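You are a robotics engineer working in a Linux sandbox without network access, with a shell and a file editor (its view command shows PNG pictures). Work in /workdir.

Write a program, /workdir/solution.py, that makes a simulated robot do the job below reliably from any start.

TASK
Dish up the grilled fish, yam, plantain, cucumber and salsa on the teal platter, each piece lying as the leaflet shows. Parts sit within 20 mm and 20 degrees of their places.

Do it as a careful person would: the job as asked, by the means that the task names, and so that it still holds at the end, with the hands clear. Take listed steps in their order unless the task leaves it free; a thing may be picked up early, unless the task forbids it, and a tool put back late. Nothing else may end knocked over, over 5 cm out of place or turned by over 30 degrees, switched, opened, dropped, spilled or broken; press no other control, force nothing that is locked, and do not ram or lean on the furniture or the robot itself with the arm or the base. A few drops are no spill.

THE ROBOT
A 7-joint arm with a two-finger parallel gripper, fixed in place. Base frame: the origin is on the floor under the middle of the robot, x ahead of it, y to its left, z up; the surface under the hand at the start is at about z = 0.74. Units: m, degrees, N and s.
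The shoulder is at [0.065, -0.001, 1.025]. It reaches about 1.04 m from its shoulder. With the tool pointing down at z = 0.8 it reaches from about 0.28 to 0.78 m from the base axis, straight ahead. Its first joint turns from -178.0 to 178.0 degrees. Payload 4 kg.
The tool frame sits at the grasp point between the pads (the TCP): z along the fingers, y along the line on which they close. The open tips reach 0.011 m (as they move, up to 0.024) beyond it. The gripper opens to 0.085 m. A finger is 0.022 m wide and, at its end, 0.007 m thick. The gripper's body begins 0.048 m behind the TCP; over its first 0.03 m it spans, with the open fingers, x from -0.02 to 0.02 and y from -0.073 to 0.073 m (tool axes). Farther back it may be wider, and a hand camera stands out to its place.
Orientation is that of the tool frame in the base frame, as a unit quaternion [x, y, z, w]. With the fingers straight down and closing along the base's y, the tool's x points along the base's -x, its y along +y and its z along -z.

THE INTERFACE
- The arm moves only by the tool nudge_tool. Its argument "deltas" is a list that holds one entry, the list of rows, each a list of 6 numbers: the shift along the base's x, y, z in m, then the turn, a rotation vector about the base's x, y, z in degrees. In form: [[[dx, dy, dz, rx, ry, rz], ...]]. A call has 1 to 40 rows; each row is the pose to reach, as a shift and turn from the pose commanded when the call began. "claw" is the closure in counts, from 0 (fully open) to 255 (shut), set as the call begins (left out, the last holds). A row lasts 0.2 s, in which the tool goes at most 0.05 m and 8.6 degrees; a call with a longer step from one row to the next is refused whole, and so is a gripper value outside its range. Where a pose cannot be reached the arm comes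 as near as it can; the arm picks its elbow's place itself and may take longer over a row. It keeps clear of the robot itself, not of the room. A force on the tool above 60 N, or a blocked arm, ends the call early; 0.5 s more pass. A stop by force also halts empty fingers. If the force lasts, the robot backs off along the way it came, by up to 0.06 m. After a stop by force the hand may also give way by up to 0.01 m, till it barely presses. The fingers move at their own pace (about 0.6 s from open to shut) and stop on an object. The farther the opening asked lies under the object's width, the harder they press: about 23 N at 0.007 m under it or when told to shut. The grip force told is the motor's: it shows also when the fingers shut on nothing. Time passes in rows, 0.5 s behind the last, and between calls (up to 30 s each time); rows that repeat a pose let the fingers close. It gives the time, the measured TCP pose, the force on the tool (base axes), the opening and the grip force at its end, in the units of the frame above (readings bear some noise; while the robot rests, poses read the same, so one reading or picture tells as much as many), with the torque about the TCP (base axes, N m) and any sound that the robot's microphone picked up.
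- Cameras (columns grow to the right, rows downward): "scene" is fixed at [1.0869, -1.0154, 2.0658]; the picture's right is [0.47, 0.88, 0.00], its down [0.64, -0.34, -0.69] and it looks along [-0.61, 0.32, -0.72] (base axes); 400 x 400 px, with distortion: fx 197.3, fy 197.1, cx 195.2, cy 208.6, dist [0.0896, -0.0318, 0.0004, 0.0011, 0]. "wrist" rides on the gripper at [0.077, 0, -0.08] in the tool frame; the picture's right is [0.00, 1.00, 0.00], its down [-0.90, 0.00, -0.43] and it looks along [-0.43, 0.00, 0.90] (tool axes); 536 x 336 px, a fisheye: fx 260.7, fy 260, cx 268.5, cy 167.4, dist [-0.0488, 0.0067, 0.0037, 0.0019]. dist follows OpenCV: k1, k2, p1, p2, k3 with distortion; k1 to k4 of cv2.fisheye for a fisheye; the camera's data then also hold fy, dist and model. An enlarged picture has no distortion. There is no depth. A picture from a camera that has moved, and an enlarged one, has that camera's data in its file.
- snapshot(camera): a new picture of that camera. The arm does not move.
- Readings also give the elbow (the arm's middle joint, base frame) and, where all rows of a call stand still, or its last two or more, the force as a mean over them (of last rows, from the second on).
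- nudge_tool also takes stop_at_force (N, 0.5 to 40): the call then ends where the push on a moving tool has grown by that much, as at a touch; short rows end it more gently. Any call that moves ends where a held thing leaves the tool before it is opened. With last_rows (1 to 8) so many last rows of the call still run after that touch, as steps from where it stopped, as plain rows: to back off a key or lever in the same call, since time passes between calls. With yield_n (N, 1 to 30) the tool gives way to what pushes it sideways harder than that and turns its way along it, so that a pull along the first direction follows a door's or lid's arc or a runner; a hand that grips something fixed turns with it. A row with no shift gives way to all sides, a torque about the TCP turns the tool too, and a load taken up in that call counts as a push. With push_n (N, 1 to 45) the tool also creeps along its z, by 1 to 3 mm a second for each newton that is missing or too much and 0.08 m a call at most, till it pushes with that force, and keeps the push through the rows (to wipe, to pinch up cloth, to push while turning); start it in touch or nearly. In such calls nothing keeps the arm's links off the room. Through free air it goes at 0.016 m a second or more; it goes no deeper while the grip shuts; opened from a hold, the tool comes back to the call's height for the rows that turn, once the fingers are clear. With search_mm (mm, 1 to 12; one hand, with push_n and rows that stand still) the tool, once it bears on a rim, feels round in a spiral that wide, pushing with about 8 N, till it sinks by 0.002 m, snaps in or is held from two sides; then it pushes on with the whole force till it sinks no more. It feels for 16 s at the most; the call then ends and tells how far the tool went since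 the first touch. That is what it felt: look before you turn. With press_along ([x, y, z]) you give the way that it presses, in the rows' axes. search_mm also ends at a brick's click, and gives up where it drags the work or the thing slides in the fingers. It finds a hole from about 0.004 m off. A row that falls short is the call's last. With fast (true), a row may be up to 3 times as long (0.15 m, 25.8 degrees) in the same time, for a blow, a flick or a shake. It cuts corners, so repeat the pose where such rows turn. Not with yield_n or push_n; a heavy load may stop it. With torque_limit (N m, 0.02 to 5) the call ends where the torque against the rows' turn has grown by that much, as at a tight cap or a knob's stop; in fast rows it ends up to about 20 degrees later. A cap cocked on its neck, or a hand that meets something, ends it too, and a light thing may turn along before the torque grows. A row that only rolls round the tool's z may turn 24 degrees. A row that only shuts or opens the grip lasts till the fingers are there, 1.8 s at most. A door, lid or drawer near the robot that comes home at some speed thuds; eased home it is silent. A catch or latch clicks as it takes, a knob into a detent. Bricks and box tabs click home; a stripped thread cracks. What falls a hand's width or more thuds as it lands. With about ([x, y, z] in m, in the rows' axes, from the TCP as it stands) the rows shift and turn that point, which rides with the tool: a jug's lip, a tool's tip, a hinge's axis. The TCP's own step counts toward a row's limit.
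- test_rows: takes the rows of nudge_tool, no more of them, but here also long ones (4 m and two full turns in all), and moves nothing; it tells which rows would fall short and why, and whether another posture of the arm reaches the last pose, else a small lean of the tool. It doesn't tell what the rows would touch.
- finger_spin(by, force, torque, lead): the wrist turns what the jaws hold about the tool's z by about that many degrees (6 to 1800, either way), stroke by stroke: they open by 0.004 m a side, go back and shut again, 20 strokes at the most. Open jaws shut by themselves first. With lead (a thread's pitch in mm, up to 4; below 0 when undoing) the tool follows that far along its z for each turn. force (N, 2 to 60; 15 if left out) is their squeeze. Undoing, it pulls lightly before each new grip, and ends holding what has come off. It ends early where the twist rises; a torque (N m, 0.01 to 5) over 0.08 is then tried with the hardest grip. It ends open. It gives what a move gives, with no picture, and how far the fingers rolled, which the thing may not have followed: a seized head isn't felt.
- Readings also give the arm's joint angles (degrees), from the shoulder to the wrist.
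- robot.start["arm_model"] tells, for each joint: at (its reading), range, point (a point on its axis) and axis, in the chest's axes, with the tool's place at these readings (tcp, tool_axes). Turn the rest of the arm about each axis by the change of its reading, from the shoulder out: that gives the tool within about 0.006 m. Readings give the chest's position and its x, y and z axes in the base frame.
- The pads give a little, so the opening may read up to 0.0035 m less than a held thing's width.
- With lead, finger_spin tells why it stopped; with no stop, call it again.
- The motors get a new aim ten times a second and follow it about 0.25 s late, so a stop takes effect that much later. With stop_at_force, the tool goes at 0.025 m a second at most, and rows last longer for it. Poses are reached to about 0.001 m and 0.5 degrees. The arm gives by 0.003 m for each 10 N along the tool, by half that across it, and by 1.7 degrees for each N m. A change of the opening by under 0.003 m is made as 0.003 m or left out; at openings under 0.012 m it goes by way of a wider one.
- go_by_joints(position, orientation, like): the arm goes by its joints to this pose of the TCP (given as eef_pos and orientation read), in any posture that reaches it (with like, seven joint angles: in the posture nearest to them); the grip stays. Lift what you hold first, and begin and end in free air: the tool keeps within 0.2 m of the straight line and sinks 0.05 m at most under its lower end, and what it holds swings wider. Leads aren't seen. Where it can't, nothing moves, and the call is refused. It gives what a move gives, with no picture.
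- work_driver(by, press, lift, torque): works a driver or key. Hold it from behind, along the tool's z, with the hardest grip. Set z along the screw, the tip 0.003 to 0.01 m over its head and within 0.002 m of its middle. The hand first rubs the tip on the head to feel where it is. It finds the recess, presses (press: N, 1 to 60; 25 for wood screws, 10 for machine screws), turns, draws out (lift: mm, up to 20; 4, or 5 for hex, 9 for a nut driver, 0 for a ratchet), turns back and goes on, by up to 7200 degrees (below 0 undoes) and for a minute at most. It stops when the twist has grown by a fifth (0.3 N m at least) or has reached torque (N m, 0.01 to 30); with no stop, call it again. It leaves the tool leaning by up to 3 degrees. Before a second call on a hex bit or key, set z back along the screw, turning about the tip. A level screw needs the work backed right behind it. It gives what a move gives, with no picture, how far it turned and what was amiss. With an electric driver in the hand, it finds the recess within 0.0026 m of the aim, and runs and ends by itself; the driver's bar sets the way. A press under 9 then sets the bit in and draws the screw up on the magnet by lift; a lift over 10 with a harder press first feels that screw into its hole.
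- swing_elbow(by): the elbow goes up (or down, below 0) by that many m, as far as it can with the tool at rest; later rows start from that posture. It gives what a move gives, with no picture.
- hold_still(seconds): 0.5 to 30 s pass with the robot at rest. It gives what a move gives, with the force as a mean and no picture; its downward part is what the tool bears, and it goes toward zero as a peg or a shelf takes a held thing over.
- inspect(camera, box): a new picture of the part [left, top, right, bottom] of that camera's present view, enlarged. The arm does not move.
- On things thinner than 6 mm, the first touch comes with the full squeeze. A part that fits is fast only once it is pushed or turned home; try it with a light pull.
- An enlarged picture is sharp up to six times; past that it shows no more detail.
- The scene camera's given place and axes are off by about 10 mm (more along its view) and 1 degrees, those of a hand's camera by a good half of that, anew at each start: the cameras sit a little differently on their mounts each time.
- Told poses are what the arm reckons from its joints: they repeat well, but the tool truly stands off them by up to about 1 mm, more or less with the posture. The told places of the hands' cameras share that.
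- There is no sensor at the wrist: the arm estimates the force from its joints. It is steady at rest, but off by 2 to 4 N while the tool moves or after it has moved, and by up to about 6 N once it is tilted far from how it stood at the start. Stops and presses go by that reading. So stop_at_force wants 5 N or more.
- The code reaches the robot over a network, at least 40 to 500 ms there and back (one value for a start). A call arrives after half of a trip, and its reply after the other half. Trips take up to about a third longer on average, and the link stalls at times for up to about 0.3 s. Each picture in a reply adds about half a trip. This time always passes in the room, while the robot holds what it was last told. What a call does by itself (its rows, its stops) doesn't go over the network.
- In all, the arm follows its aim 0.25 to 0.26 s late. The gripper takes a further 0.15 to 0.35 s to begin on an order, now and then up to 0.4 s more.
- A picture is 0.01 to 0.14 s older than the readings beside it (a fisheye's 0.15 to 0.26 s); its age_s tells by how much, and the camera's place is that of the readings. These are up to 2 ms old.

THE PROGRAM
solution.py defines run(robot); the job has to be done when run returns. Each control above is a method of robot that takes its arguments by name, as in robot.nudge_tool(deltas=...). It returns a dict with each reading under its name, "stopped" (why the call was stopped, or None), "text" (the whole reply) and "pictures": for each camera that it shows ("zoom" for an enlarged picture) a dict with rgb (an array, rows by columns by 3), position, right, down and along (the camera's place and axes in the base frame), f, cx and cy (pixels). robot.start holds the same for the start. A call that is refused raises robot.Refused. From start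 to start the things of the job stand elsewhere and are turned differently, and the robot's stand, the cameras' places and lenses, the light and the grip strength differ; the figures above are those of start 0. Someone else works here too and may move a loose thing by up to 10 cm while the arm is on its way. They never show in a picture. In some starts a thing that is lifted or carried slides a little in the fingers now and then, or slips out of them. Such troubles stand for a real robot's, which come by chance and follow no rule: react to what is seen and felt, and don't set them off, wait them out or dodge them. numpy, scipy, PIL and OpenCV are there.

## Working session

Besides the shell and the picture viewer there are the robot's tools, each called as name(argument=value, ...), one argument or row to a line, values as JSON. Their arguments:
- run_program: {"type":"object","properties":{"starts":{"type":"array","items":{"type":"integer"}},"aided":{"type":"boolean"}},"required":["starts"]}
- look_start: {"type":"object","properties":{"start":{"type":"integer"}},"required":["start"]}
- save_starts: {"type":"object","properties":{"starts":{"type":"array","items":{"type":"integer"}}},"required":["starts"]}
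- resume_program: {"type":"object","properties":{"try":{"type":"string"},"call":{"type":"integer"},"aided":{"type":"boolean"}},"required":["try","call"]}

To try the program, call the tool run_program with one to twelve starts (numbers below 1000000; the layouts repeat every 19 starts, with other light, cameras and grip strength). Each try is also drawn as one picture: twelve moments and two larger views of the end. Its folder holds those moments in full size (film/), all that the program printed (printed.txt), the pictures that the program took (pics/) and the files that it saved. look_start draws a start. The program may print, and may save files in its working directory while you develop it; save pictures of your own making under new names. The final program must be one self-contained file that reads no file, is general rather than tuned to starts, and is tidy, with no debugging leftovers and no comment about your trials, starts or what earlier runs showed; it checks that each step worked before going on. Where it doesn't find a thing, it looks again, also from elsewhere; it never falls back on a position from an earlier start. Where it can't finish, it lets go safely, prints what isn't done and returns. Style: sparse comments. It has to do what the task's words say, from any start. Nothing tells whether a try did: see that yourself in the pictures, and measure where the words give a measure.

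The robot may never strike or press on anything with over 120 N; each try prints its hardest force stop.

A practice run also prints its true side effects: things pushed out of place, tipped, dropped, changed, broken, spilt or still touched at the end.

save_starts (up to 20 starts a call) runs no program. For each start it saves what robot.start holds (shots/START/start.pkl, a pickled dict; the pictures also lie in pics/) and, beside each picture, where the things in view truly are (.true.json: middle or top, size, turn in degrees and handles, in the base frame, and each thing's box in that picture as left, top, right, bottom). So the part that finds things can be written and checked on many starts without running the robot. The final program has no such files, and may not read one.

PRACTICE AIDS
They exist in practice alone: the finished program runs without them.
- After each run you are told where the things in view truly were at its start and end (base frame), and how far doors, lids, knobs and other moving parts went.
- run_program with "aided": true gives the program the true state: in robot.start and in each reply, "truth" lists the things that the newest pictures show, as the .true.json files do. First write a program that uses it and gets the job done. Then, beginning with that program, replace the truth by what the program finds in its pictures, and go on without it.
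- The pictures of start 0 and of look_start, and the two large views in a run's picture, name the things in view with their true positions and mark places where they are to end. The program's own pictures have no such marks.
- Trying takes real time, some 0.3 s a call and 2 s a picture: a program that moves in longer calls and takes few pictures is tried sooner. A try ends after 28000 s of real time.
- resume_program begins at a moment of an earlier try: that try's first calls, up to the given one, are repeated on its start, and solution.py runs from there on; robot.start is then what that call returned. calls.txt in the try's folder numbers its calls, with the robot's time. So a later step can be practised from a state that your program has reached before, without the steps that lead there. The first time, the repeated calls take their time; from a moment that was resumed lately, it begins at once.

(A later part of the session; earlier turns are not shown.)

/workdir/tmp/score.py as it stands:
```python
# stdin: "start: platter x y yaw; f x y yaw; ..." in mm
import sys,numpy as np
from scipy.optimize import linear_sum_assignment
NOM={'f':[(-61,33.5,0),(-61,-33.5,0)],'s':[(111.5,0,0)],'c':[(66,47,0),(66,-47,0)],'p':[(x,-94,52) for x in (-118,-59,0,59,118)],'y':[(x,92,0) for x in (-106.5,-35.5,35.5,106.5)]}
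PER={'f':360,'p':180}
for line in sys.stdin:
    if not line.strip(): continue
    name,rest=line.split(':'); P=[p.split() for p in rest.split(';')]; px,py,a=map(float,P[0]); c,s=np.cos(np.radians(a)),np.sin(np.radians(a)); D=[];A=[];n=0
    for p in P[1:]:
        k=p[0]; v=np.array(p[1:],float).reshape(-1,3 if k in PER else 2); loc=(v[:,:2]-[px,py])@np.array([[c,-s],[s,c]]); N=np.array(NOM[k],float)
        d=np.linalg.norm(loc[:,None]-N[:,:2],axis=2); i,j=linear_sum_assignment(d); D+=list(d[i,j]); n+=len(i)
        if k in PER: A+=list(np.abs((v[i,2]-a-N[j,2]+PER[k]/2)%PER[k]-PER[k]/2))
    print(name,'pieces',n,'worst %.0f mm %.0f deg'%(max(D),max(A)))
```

run_program(
  starts=[300,301,302,303,304,305,306,307,308,309],
)

```text
start 300: the program ran to its end; ended at 634 s after 279 calls; force stops 0; side effects: none; picture: runs/062_start300/film.png
truly, at the start (base frame, m): teal platter middle [0.498, 0.221, 0.749], turned -44.0 degrees; grilled fish middle [0.789, 0.059, 0.755], turned -45.0 degrees; grilled fish middle [0.733, 0.003, 0.755], turned -45.0 degrees; yam slice middle [0.366, 0.61, 0.749], turned -75.0 degrees; yam slice middle [0.197, 0.597, 0.753], turned -16.0 degrees; yam slice middle [0.164, 0.48, 0.753], turned 173.0 degrees; yam slice middle [0.229, 0.519, 0.753], turned 44.0 degrees; plantain slice middle [0.203, 0.392, 0.752], turned 134.0 degrees; plantain slice middle [0.247, 0.435, 0.752], turned 134.0 degrees; plantain slice middle [0.292, 0.478, 0.752], turned 134.0 degrees; plantain slice middle [0.267, 0.358, 0.752], turned 44.0 degrees; plantain slice middle [0.186, 0.277, 0.748], turned 125.0 degrees; cucumber slice middle [0.673, -0.129, 0.752], turned -45.0 degrees; salsa pot middle [0.626, -0.072, 0.765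], turned 98.0 degrees; fish platter leaflet middle [0.684, 0.431, 0.873], turned -46.0 degrees; red tray middle [0.716, -0.016, 0.746], turned -45.0 degrees
truly, at the end (base frame, m): teal platter middle [0.498, 0.221, 0.749], turned -44.0 degrees; grilled fish middle [0.426, 0.236, 0.757], turned -45.0 degrees; grilled fish middle [0.481, 0.291, 0.757], turned -45.0 degrees; yam slice middle [0.59, 0.263, 0.755], turned -69.0 degrees; yam slice middle [0.64, 0.212, 0.755], turned -33.0 degrees; yam slice middle [0.54, 0.314, 0.755], turned 158.0 degrees; yam slice middle [0.488, 0.363, 0.755], turned 30.0 degrees; plantain slice middle [0.433, 0.152, 0.754], turned 8.0 degrees; plantain slice middle [0.349, 0.235, 0.754], turned 7.0 degrees; plantain slice middle [0.475, 0.111, 0.754], turned 8.0 degrees; plantain slice middle [0.39, 0.194, 0.754], turned 6.0 degrees; plantain slice middle [0.517, 0.07, 0.754], turned 8.0 degrees; cucumber slice middle [0.511, 0.14, 0.754], turned 129.0 degrees; cucumber slice middle [0.579, 0.207, 0.754], turned 23.0 degrees; salsa pot middle [0.578, 0.142, 0.767], turned 95.0 degrees; fish platter leaflet middle [0.684, 0.431, 0.873], turned -46.0 degrees
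Trying again: the arm stopped short (stopped in row 11: the held thing left the tool; the commanded pose is now the measured one)
All pieces lie on the platter as the leaflet shows.

start 301: the program ran to its end; ended at 770 s after 333 calls; force stops 0; side effects: none; picture: runs/062_start301/film.png
truly, at the start (base frame, m): teal platter middle [0.485, 0.304, 0.749], turned -42.0 degrees; grilled fish middle [0.781, 0.136, 0.755], turned -42.0 degrees; grilled fish middle [0.727, 0.077, 0.755], turned -42.0 degrees; yam slice middle [0.337, 0.585, 0.753], turned -43.0 degrees; yam slice middle [0.446, 0.678, 0.749], turned 143.0 degrees; yam slice middle [0.328, 0.7, 0.749], turned 113.0 degrees; yam slice middle [0.266, 0.766, 0.749], turned 127.0 degrees; plantain slice middle [0.184, 0.536, 0.752], turned 45.0 degrees; plantain slice middle [0.124, 0.405, 0.748], turned -62.0 degrees; plantain slice middle [0.272, 0.448, 0.752], turned 45.0 degrees; plantain slice middle [0.151, 0.472, 0.752], turned -45.0 degrees; plantain slice middle [0.215, 0.39, 0.752], turned 142.0 degrees; cucumber slice middle [0.746, -0.029, 0.752], turned 15.0 degrees; cucumber slice middle [0.693, 0.005, 0.752], turned -88.0 degrees; salsa pot middle [0.58, 0.026, 0.765], turned 78.0 degrees; white tray middle [0.253, 0.518, 0.746], turned -45.0 degrees
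truly, at the end (base frame, m): teal platter middle [0.485, 0.304, 0.749], turned -42.0 degrees; grilled fish middle [0.412, 0.316, 0.757], turned -42.0 degrees; grilled fish middle [0.463, 0.373, 0.757], turned -43.0 degrees; yam slice middle [0.467, 0.446, 0.755], turned -45.0 degrees; yam slice middle [0.573, 0.352, 0.755], turned 150.0 degrees; yam slice middle [0.52, 0.399, 0.755], turned 112.0 degrees; yam slice middle [0.626, 0.304, 0.755], turned 114.0 degrees; plantain slice middle [0.376, 0.272, 0.754], turned 9.0 degrees; plantain slice middle [0.508, 0.154, 0.754], turned -170.0 degrees; plantain slice middle [0.333, 0.311, 0.754], turned 9.0 degrees; plantain slice middle [0.42, 0.232, 0.754], turned -169.0 degrees; plantain slice middle [0.463, 0.193, 0.754], turned 10.0 degrees; cucumber slice middle [0.501, 0.224, 0.754], turned 43.0 degrees; cucumber slice middle [0.564, 0.294, 0.754], turned -160.0 degrees; salsa pot middle [0.567, 0.229, 0.767], turned 76.0 degrees; fish platter leaflet middle [0.718, 0.467, 0.873], turned -49.0 degrees
Trying again: the fingers missed the plantain
All pieces lie on the platter as the leaflet shows.

start 302: the program ran to its end; ended at 602 s after 234 calls; force stops 0; side effects: none; picture: runs/062_start302/film.png
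truly, at the start (base frame, m): teal platter middle [0.498, 0.282, 0.749], turned -42.0 degrees; grilled fish middle [0.825, 0.165, 0.755], turned -45.0 degrees; grilled fish middle [0.768, 0.109, 0.755], turned -45.0 degrees; yam slice middle [0.363, 0.657, 0.753], turned -178.0 degrees; yam slice middle [0.428, 0.6, 0.753], turned -101.0 degrees; yam slice middle [0.273, 0.615, 0.753], turned -40.0 degrees; yam slice middle [0.342, 0.557, 0.753], turned -40.0 degrees; plantain slice middle [0.213, 0.57, 0.752], turned 50.0 degrees; plantain slice middle [0.257, 0.523, 0.752], turned -24.0 degrees; plantain slice middle [0.309, 0.491, 0.752], turned 50.0 degrees; plantain slice middle [0.203, 0.481, 0.752], turned -121.0 degrees; plantain slice middle [0.283, 0.422, 0.752], turned 71.0 degrees; cucumber slice middle [0.752, 0.021, 0.752], turned -45.0 degrees; salsa pot middle [0.651, 0.086, 0.765], turned -168.0 degrees; white tray middle [0.284, 0.558, 0.746], turned -40.0 degrees
truly, at the end (base frame, m): teal platter middle [0.498, 0.282, 0.749], turned -42.0 degrees; grilled fish middle [0.428, 0.293, 0.757], turned -41.0 degrees; grilled fish middle [0.479, 0.35, 0.757], turned -43.0 degrees; yam slice middle [0.589, 0.326, 0.755], turned -160.0 degrees; yam slice middle [0.64, 0.278, 0.755], turned -93.0 degrees; yam slice middle [0.484, 0.422, 0.755], turned -53.0 degrees; yam slice middle [0.536, 0.374, 0.755], turned -72.0 degrees; plantain slice middle [0.478, 0.17, 0.754], turned 11.0 degrees; plantain slice middle [0.392, 0.25, 0.754], turned -172.0 degrees; plantain slice middle [0.435, 0.21, 0.754], turned 9.0 degrees; plantain slice middle [0.348, 0.29, 0.754], turned -171.0 degrees; plantain slice middle [0.522, 0.131, 0.754], turned 10.0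 degrees; cucumber slice middle [0.515, 0.202, 0.754], turned -47.0 degrees; cucumber slice middle [0.579, 0.272, 0.754], turned -127.0 degrees; salsa pot middle [0.581, 0.206, 0.767], turned -170.0 degrees
All pieces lie on the platter as the leaflet shows.

start 303: the program ran to its end; ended at 697 s after 282 calls; force stops 0; side effects: none; picture: runs/062_start303/film.png
truly, at the start (base frame, m): teal platter middle [0.492, 0.334, 0.749], turned -131.0 degrees; grilled fish middle [0.816, 0.172, 0.755], turned -44.0 degrees; grilled fish middle [0.76, 0.114, 0.755], turned -44.0 degrees; yam slice middle [0.403, 0.746, 0.749], turned -148.0 degrees; yam slice middle [0.429, 0.588, 0.753], turned -89.0 degrees; yam slice middle [0.283, 0.611, 0.753], turned -45.0 degrees; yam slice middle [0.219, 0.68, 0.749], turned 70.0 degrees; plantain slice middle [0.219, 0.571, 0.752], turned 45.0 degrees; plantain slice middle [0.288, 0.508, 0.752], turned 107.0 degrees; plantain slice middle [0.229, 0.372, 0.748], turned 144.0 degrees; plantain slice middle [0.186, 0.507, 0.752], turned -45.0 degrees; plantain slice middle [0.274, 0.425, 0.752], turned 8.0 degrees; cucumber slice middle [0.747, 0.026, 0.752], turned -44.0 degrees; cucumber slice middle [0.704, -0.019, 0.752], turned -44.0 degrees; salsa pot middle [0.645, 0.098, 0.765], turned 81.0 degrees; red tray middle [0.744, 0.095, 0.746], turned -44.0 degrees
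truly, at the end (base frame, m): teal platter middle [0.492, 0.334, 0.749], turned -131.0 degrees; grilled fish middle [0.506, 0.407, 0.757], turned -131.0 degrees; grilled fish middle [0.564, 0.356, 0.757], turned -131.0 degrees; yam slice middle [0.541, 0.245, 0.755], turned -100.0 degrees; yam slice middle [0.493, 0.192, 0.755], turned -131.0 degrees; yam slice middle [0.635, 0.352, 0.755], turned 22.0 degrees; yam slice middle [0.587, 0.299, 0.755], turned 58.0 degrees; plantain slice middle [0.461, 0.44, 0.754], turned 100.0 degrees; plantain slice middle [0.5, 0.486, 0.754], turned 101.0 degrees; plantain slice middle [0.344, 0.308, 0.754], turned -81.0 degrees; plantain slice middle [0.422, 0.398, 0.754], turned -79.0 degrees; plantain slice middle [0.383, 0.351, 0.754], turned 101.0 degrees; cucumber slice middle [0.484, 0.254, 0.754], turned -45.0 degrees; cucumber slice middle [0.414, 0.315, 0.754], turned 15.0 degrees; salsa pot middle [0.42, 0.251, 0.767], turned 79.0 degrees
All pieces lie on the platter as the leaflet shows.

start 304: the program ran to its end; ended at 656 s after 245 calls; force stops 0; side effects: none; picture: runs/062_start304/film.png
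truly, at the start (base frame, m): teal platter middle [0.437, 0.373, 0.749], turned -46.0 degrees; grilled fish middle [0.754, 0.236, 0.755], turned -45.0 degrees; grilled fish middle [0.697, 0.179, 0.755], turned -45.0 degrees; yam slice middle [0.287, 0.7, 0.753], turned 42.0 degrees; yam slice middle [0.351, 0.663, 0.753], turned -137.0 degrees; yam slice middle [0.315, 0.865, 0.749], turned -11.0 degrees; yam slice middle [0.309, 0.609, 0.753], turned 47.0 degrees; plantain slice middle [0.148, 0.642, 0.752], turned 45.0 degrees; plantain slice middle [0.091, 0.573, 0.752], turned -101.0 degrees; cucumber slice middle [0.672, 0.1, 0.752], turned 140.0 degrees; cucumber slice middle [0.638, 0.048, 0.752], turned -45.0 degrees; salsa pot middle [0.576, 0.109, 0.765], turned -104.0 degrees; red tray middle [0.68, 0.161, 0.746], turned -45.0 degrees
truly, at the end (base frame, m): teal platter middle [0.437, 0.373, 0.749], turned -46.0 degrees; grilled fish middle [0.367, 0.391, 0.757], turned -46.0 degrees; grilled fish middle [0.421, 0.445, 0.757], turned -46.0 degrees; yam slice middle [0.481, 0.464, 0.755], turned 17.0 degrees; yam slice middle [0.579, 0.362, 0.755], turned -143.0 degrees; yam slice middle [0.529, 0.412, 0.755], turned -57.0 degrees; yam slice middle [0.432, 0.515, 0.755], turned -9.0 degrees; plantain slice middle [0.41, 0.265, 0.754], turned 6.0 degrees; plantain slice middle [0.287, 0.392, 0.754], turned 5.0 degrees; plantain slice middle [0.328, 0.349, 0.754], turned 5.0 degrees; plantain slice middle [0.451, 0.222, 0.754], turned -174.0 degrees; plantain slice middle [0.37, 0.307, 0.754], turned -174.0 degrees; cucumber slice middle [0.517, 0.357, 0.754], turned -156.0 degrees; cucumber slice middle [0.448, 0.293, 0.754], turned -51.0 degrees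; salsa pot middle [0.514, 0.292, 0.767], turned -100.0 degrees
All pieces lie on the platter as the leaflet shows.

start 305: the program ran to its end; ended at 642 s after 234 calls; force stops 0; side effects: none; picture: runs/062_start305/film.png
truly, at the start (base frame, m): teal platter middle [0.43, 0.302, 0.749], turned -37.0 degrees; grilled fish middle [0.719, 0.13, 0.755], turned -45.0 degrees; grilled fish middle [0.662, 0.073, 0.755], turned -45.0 degrees; yam slice middle [0.221, 0.583, 0.753], turned -82.0 degrees; yam slice middle [0.398, 0.651, 0.749], turned -119.0 degrees; yam slice middle [0.121, 0.676, 0.749], turned -125.0 degrees; yam slice middle [0.261, 0.507, 0.753], turned -31.0 degrees; plantain slice middle [0.113, 0.536, 0.752], turned 45.0 degrees; plantain slice middle [0.17, 0.498, 0.752], turned -42.0 degrees; plantain slice middle [0.201, 0.448, 0.752], turned 45.0 degrees; plantain slice middle [0.077, 0.46, 0.752], turned -125.0 degrees; plantain slice middle [0.136, 0.415, 0.752], turned -45.0 degrees; cucumber slice middle [0.646, -0.014, 0.752], turned -45.0 degrees; cucumber slice middle [0.615, -0.061, 0.752], turned 97.0 degrees; salsa pot middle [0.537, -0.009, 0.765], turned -22.0 degrees; white tray middle [0.182, 0.518, 0.746], turned -45.0 degrees
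truly, at the end (base frame, m): teal platter middle [0.43, 0.302, 0.749], turned -37.0 degrees; grilled fish middle [0.358, 0.309, 0.757], turned -36.0 degrees; grilled fish middle [0.405, 0.37, 0.757], turned -37.0 degrees; yam slice middle [0.402, 0.441, 0.755], turned -89.0 degrees; yam slice middle [0.573, 0.314, 0.755], turned -126.0 degrees; yam slice middle [0.459, 0.399, 0.755], turned 158.0 degrees; yam slice middle [0.516, 0.357, 0.755], turned -58.0 degrees; plantain slice middle [0.421, 0.19, 0.754], turned 15.0 degrees; plantain slice middle [0.328, 0.261, 0.754], turned -166.0 degrees; plantain slice middle [0.374, 0.225, 0.754], turned 14.0 degrees; plantain slice middle [0.279, 0.296, 0.754], turned -165.0 degrees; plantain slice middle [0.469, 0.155, 0.754], turned -166.0 degrees; cucumber slice middle [0.512, 0.299, 0.754], turned 18.0 degrees; cucumber slice middle [0.454, 0.225, 0.754], turned 100.0 degrees; salsa pot middle [0.518, 0.235, 0.767], turned -19.0 degrees; fish platter leaflet middle [0.676, 0.461, 0.873], turned -46.0 degrees
All pieces lie on the platter as the leaflet shows.

start 306: the program ran to its end; ended at 612 s after 242 calls; force stops 0; side effects: none; picture: runs/062_start306/film.png
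truly, at the start (base frame, m): teal platter middle [0.523, 0.378, 0.749], turned -47.0 degrees; grilled fish middle [0.789, 0.201, 0.755], turned -45.0 degrees; grilled fish middle [0.733, 0.144, 0.755], turned -45.0 degrees; yam slice middle [0.359, 0.746, 0.749], turned -1.0 degrees; yam slice middle [0.388, 0.608, 0.753], turned -31.0 degrees; yam slice middle [0.247, 0.646, 0.753], turned -45.0 degrees; yam slice middle [0.331, 0.557, 0.753], turned -67.0 degrees; plantain slice middle [0.184, 0.607, 0.752], turned 45.0 degrees; plantain slice middle [0.228, 0.563, 0.752], turned 45.0 degrees; plantain slice middle [0.215, 0.386, 0.748], turned 129.0 degrees; plantain slice middle [0.142, 0.531, 0.752], turned 117.0 degrees; plantain slice middle [0.194, 0.474, 0.752], turned -127.0 degrees; salsa pot middle [0.636, 0.128, 0.765], turned -45.0 degrees; white tray middle [0.253, 0.588, 0.746], turned -45.0 degrees
truly, at the end (base frame, m): teal platter middle [0.523, 0.378, 0.749], turned -47.0 degrees; grilled fish middle [0.453, 0.396, 0.757], turned -46.0 degrees; grilled fish middle [0.509, 0.449, 0.757], turned -48.0 degrees; yam slice middle [0.615, 0.417, 0.755], turned 12.0 degrees; yam slice middle [0.664, 0.366, 0.755], turned 3.0 degrees; yam slice middle [0.518, 0.52, 0.755], turned -72.0 degrees; yam slice middle [0.566, 0.469, 0.755], turned -179.0 degrees; plantain slice middle [0.454, 0.313, 0.754], turned 6.0 degrees; plantain slice middle [0.413, 0.356, 0.754], turned 4.0 degrees; plantain slice middle [0.534, 0.227, 0.754], turned -174.0 degrees; plantain slice middle [0.494, 0.27, 0.754], turned 5.0 degrees; plantain slice middle [0.373, 0.399, 0.754], turned -175.0 degrees; cucumber slice middle [0.602, 0.363, 0.754], turned 18.0 degrees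; cucumber slice middle [0.533, 0.298, 0.754], turned -61.0 degrees; salsa pot middle [0.599, 0.297, 0.767], turned -42.0 degrees
All pieces lie on the platter as the leaflet shows.

start 307: the program ran to its end; ended at 754 s after 263 calls; force stops 0; side effects: none; picture: runs/062_start307/film.png
truly, at the start (base frame, m): teal platter middle [0.402, 0.429, 0.749], turned -46.0 degrees; grilled fish middle [0.679, 0.237, 0.755], turned -47.0 degrees; grilled fish middle [0.621, 0.182, 0.755], turned -47.0 degrees; yam slice middle [0.19, 0.73, 0.753], turned -45.0 degrees; yam slice middle [0.279, 0.645, 0.753], turned -42.0 degrees; yam slice middle [0.141, 0.682, 0.753], turned -45.0 degrees; yam slice middle [0.102, 0.814, 0.749], turned -28.0 degrees; plantain slice middle [0.078, 0.642, 0.752], turned 45.0 degrees; plantain slice middle [0.122, 0.598, 0.752], turned 45.0 degrees; plantain slice middle [0.187, 0.538, 0.752], turned -168.0 degrees; plantain slice middle [0.045, 0.578, 0.752], turned -45.0 degrees; plantain slice middle [0.101, 0.521, 0.752], turned -45.0 degrees; cucumber slice middle [0.557, 0.053, 0.752], turned -47.0 degrees; salsa pot middle [0.477, 0.129, 0.765], turned 78.0 degrees; white tray middle [0.147, 0.624, 0.746], turned -45.0 degrees
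truly, at the end (base frame, m): teal platter middle [0.402, 0.429, 0.749], turned -46.0 degrees; grilled fish middle [0.333, 0.446, 0.757], turned -46.0 degrees; grilled fish middle [0.388, 0.5, 0.757], turned -47.0 degrees; yam slice middle [0.446, 0.52, 0.755], turned -57.0 degrees; yam slice middle [0.544, 0.417, 0.755], turned -56.0 degrees; yam slice middle [0.397, 0.571, 0.755], turned -75.0 degrees; yam slice middle [0.495, 0.468, 0.755], turned -54.0 degrees; plantain slice middle [0.334, 0.363, 0.754], turned 6.0 degrees; plantain slice middle [0.252, 0.447, 0.754], turned 5.0 degrees; plantain slice middle [0.415, 0.278, 0.754], turned 7.0 degrees; plantain slice middle [0.294, 0.405, 0.754], turned -172.0 degrees; plantain slice middle [0.375, 0.32, 0.754], turned -173.0 degrees; cucumber slice middle [0.482, 0.413, 0.754], turned 18.0 degrees; cucumber slice middle [0.414, 0.349, 0.754], turned -63.0 degrees; salsa pot middle [0.48, 0.348, 0.767], turned 83.0 degrees; fish platter leaflet middle [0.573, 0.64, 0.873], turned -47.0 degrees
Trying again: the arm stopped short (stopped in row 6: the held thing left the tool; the commanded pose is now the measured one)
All pieces lie on the platter as the leaflet shows.

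start 308: the program ran to its end; ended at 709 s after 246 calls; force stops 0; side effects: none; picture: runs/062_start308/film.png
truly, at the start (base frame, m): teal platter middle [0.519, 0.301, 0.749], turned -46.0 degrees; grilled fish middle [0.789, 0.13, 0.755], turned -45.0 degrees; grilled fish middle [0.733, 0.073, 0.755], turned -45.0 degrees; yam slice middle [0.307, 0.632, 0.753], turned 9.0 degrees; yam slice middle [0.446, 0.622, 0.749], turned -112.0 degrees; yam slice middle [0.247, 0.576, 0.753], turned -45.0 degrees; yam slice middle [0.289, 0.526, 0.753], turned -132.0 degrees; plantain slice middle [0.184, 0.536, 0.752], turned 45.0 degrees; plantain slice middle [0.287, 0.433, 0.752], turned -72.0 degrees; plantain slice middle [0.116, 0.41, 0.748], turned -70.0 degrees; plantain slice middle [0.151, 0.472, 0.752], turned -45.0 degrees; plantain slice middle [0.207, 0.415, 0.752], turned -45.0 degrees; salsa pot middle [0.61, 0.031, 0.765], turned -134.0 degrees; white tray middle [0.253, 0.518, 0.746], turned -45.0 degrees
truly, at the end (base frame, m): teal platter middle [0.519, 0.301, 0.749], turned -46.0 degrees; grilled fish middle [0.448, 0.318, 0.757], turned -46.0 degrees; grilled fish middle [0.504, 0.371, 0.757], turned -47.0 degrees; yam slice middle [0.513, 0.442, 0.755], turned 3.0 degrees; yam slice middle [0.66, 0.288, 0.755], turned -98.0 degrees; yam slice middle [0.563, 0.391, 0.755], turned -91.0 degrees; yam slice middle [0.612, 0.34, 0.755], turned -158.0 degrees; plantain slice middle [0.369, 0.319, 0.754], turned 5.0 degrees; plantain slice middle [0.491, 0.191, 0.754], turned -176.0 degrees; plantain slice middle [0.533, 0.149, 0.754], turned -175.0 degrees; plantain slice middle [0.411, 0.276, 0.754], turned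 -172.0 degrees; plantain slice middle [0.451, 0.234, 0.754], turned -173.0 degrees; cucumber slice middle [0.599, 0.286, 0.754], turned 60.0 degrees; cucumber slice middle [0.529, 0.219, 0.754], turned -141.0 degrees; salsa pot middle [0.596, 0.219, 0.767], turned -129.0 degrees; fish platter leaflet middle [0.699, 0.501, 0.873], turned -43.0 degrees
All pieces lie on the platter as the leaflet shows.

start 309: the program ran to its end; ended at 597 s after 238 calls; force stops 0; side effects: none; picture: runs/062_start309/film.png
truly, at the start (base frame, m): teal platter middle [0.437, 0.404, 0.749], turned -45.0 degrees; grilled fish middle [0.754, 0.236, 0.755], turned -45.0 degrees; grilled fish middle [0.697, 0.179, 0.755], turned -45.0 degrees; yam slice middle [0.324, 0.666, 0.753], turned -45.0 degrees; yam slice middle [0.233, 0.757, 0.753], turned 134.0 degrees; yam slice middle [0.276, 0.618, 0.753], turned -45.0 degrees; plantain slice middle [0.148, 0.642, 0.752], turned 45.0 degrees; plantain slice middle [0.192, 0.598, 0.752], turned 45.0 degrees; plantain slice middle [0.236, 0.554, 0.752], turned 45.0 degrees; plantain slice middle [0.115, 0.578, 0.752], turned -45.0 degrees; plantain slice middle [0.191, 0.511, 0.752], turned -35.0 degrees; salsa pot middle [0.578, 0.145, 0.765], turned 177.0 degrees; white tray middle [0.218, 0.624, 0.746], turned -45.0 degrees
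truly, at the end (base frame, m): teal platter middle [0.437, 0.404, 0.749], turned -45.0 degrees; grilled fish middle [0.367, 0.419, 0.757], turned -44.0 degrees; grilled fish middle [0.42, 0.474, 0.757], turned -46.0 degrees; yam slice middle [0.529, 0.446, 0.755], turned -97.0 degrees; yam slice middle [0.479, 0.496, 0.755], turned -50.0 degrees; yam slice middle [0.579, 0.396, 0.755], turned 79.0 degrees; yam slice middle [0.429, 0.547, 0.755], turned -61.0 degrees; plantain slice middle [0.329, 0.378, 0.754], turned 7.0 degrees; plantain slice middle [0.287, 0.42, 0.754], turned 5.0 degrees; plantain slice middle [0.37, 0.336, 0.754], turned 6.0 degrees; plantain slice middle [0.455, 0.253, 0.754], turned -172.0 degrees; plantain slice middle [0.412, 0.294, 0.754], turned -173.0 degrees; cucumber slice middle [0.517, 0.39, 0.754], turned 20.0 degrees; cucumber slice middle [0.45, 0.324, 0.754], turned -60.0 degrees; salsa pot middle [0.516, 0.325, 0.767], turned 172.0 degrees
All pieces lie on the platter as the leaflet shows.
```

```bash
cd /workdir; python tmp/score.py <<'E'
300: 498 221 -44; f 426 236 -45 481 291 -45; y 590 263 640 212 540 314 488 363; p 433 152 8 349 235 7 475 111 8 390 194 6 517 70 8; c 511 140 579 207; s 578 142
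301: 485 304 -42; f 412 316 -42 463 373 -43; y 467 446 573 352 520 399 626 304; p 376 272 9 508 154 -170 333 311 9 420 232 -169 463 193 10; c 501 224 564 294; s 567 229
302: 498 282 -42; f 428 293 -41 479 350 -43; y 589 326 640 278 484 422 536 374; p 478 170 11 392 250 -172 435 210 9 348 290 -171 522 131 10; c 515 202 579 272; s 581 206
303: 492 334 -131; f 506 407 -131 564 356 -131; y 541 245 493 192 635 352 587 299; p 461 440 100 500 486 101 344 308 -81 422 398 -79 383 351 101; c 484 254 414 315; s 420 251
304: 437 373 -46; f 367 391 -46 421 445 -46; y 481 464 579 362 529 412 432 515; p 410 265 6 287 392 5 328 349 5 451 222 -174 370 307 -174; c 517 357 448 293; s 514 292
305: 430 302 -37; f 358 309 -36 405 370 -37; y 402 441 573 314 459 399 516 357; p 421 190 15 328 261 -166 374 225 14 279 296 -165 469 155 -166; c 512 299 454 225; s 518 235
306: 523 378 -47; f 453 396 -46 509 449 -48; y 615 417 664 366 518 520 566 469; p 454 313 6 413 356 4 534 227 -174 494 270 5 373 399 -175; c 602 363 533 298; s 599 297
307: 402 429 -46; f 333 446 -46 388 500 -47; y 446 520 544 417 397 571 495 468; p 334 363 6 252 447 5 415 278 7 294 405 -172 375 320 -173; c 482 413 414 349; s 480 348
308: 519 301 -46; f 448 318 -46 504 371 -47; y 513 442 660 288 563 391 612 340; p 369 319 5 491 191 -176 533 149 -175 411 276 -172 451 234 -173; c 599 286 529 219; s 596 219
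309: 437 404 -45; f 367 419 -44 420 474 -46; y 529 446 479 496 579 396 429 547; p 329 378 7 287 420 5 370 336 6 455 253 -172 412 294 -173; c 517 390 450 324; s 516 325
E
cmp solution.py runs/062_start300/solution.py && cp solution.py tmp/final_062.py; ls runs/062_start300/film
```

```text
300 pieces 14 worst 6 mm 2 deg
301 pieces 14 worst 7 mm 1 deg
302 pieces 14 worst 5 mm 2 deg
303 pieces 14 worst 7 mm 2 deg
304 pieces 14 worst 5 mm 1 deg
305 pieces 14 worst 6 mm 1 deg
306 pieces 14 worst 5 mm 1 deg
307 pieces 14 worst 6 mm 2 deg
308 pieces 14 worst 6 mm 2 deg
309 pieces 14 worst 5 mm 2 deg
00_0s.png
01_43s.png
02_83s.png
03_104s.png
04_133s.png
05_167s.png
06_219s.png
07_277s.png
08_350s.png
09_413s.png
10_518s.png
11_634s.png
```

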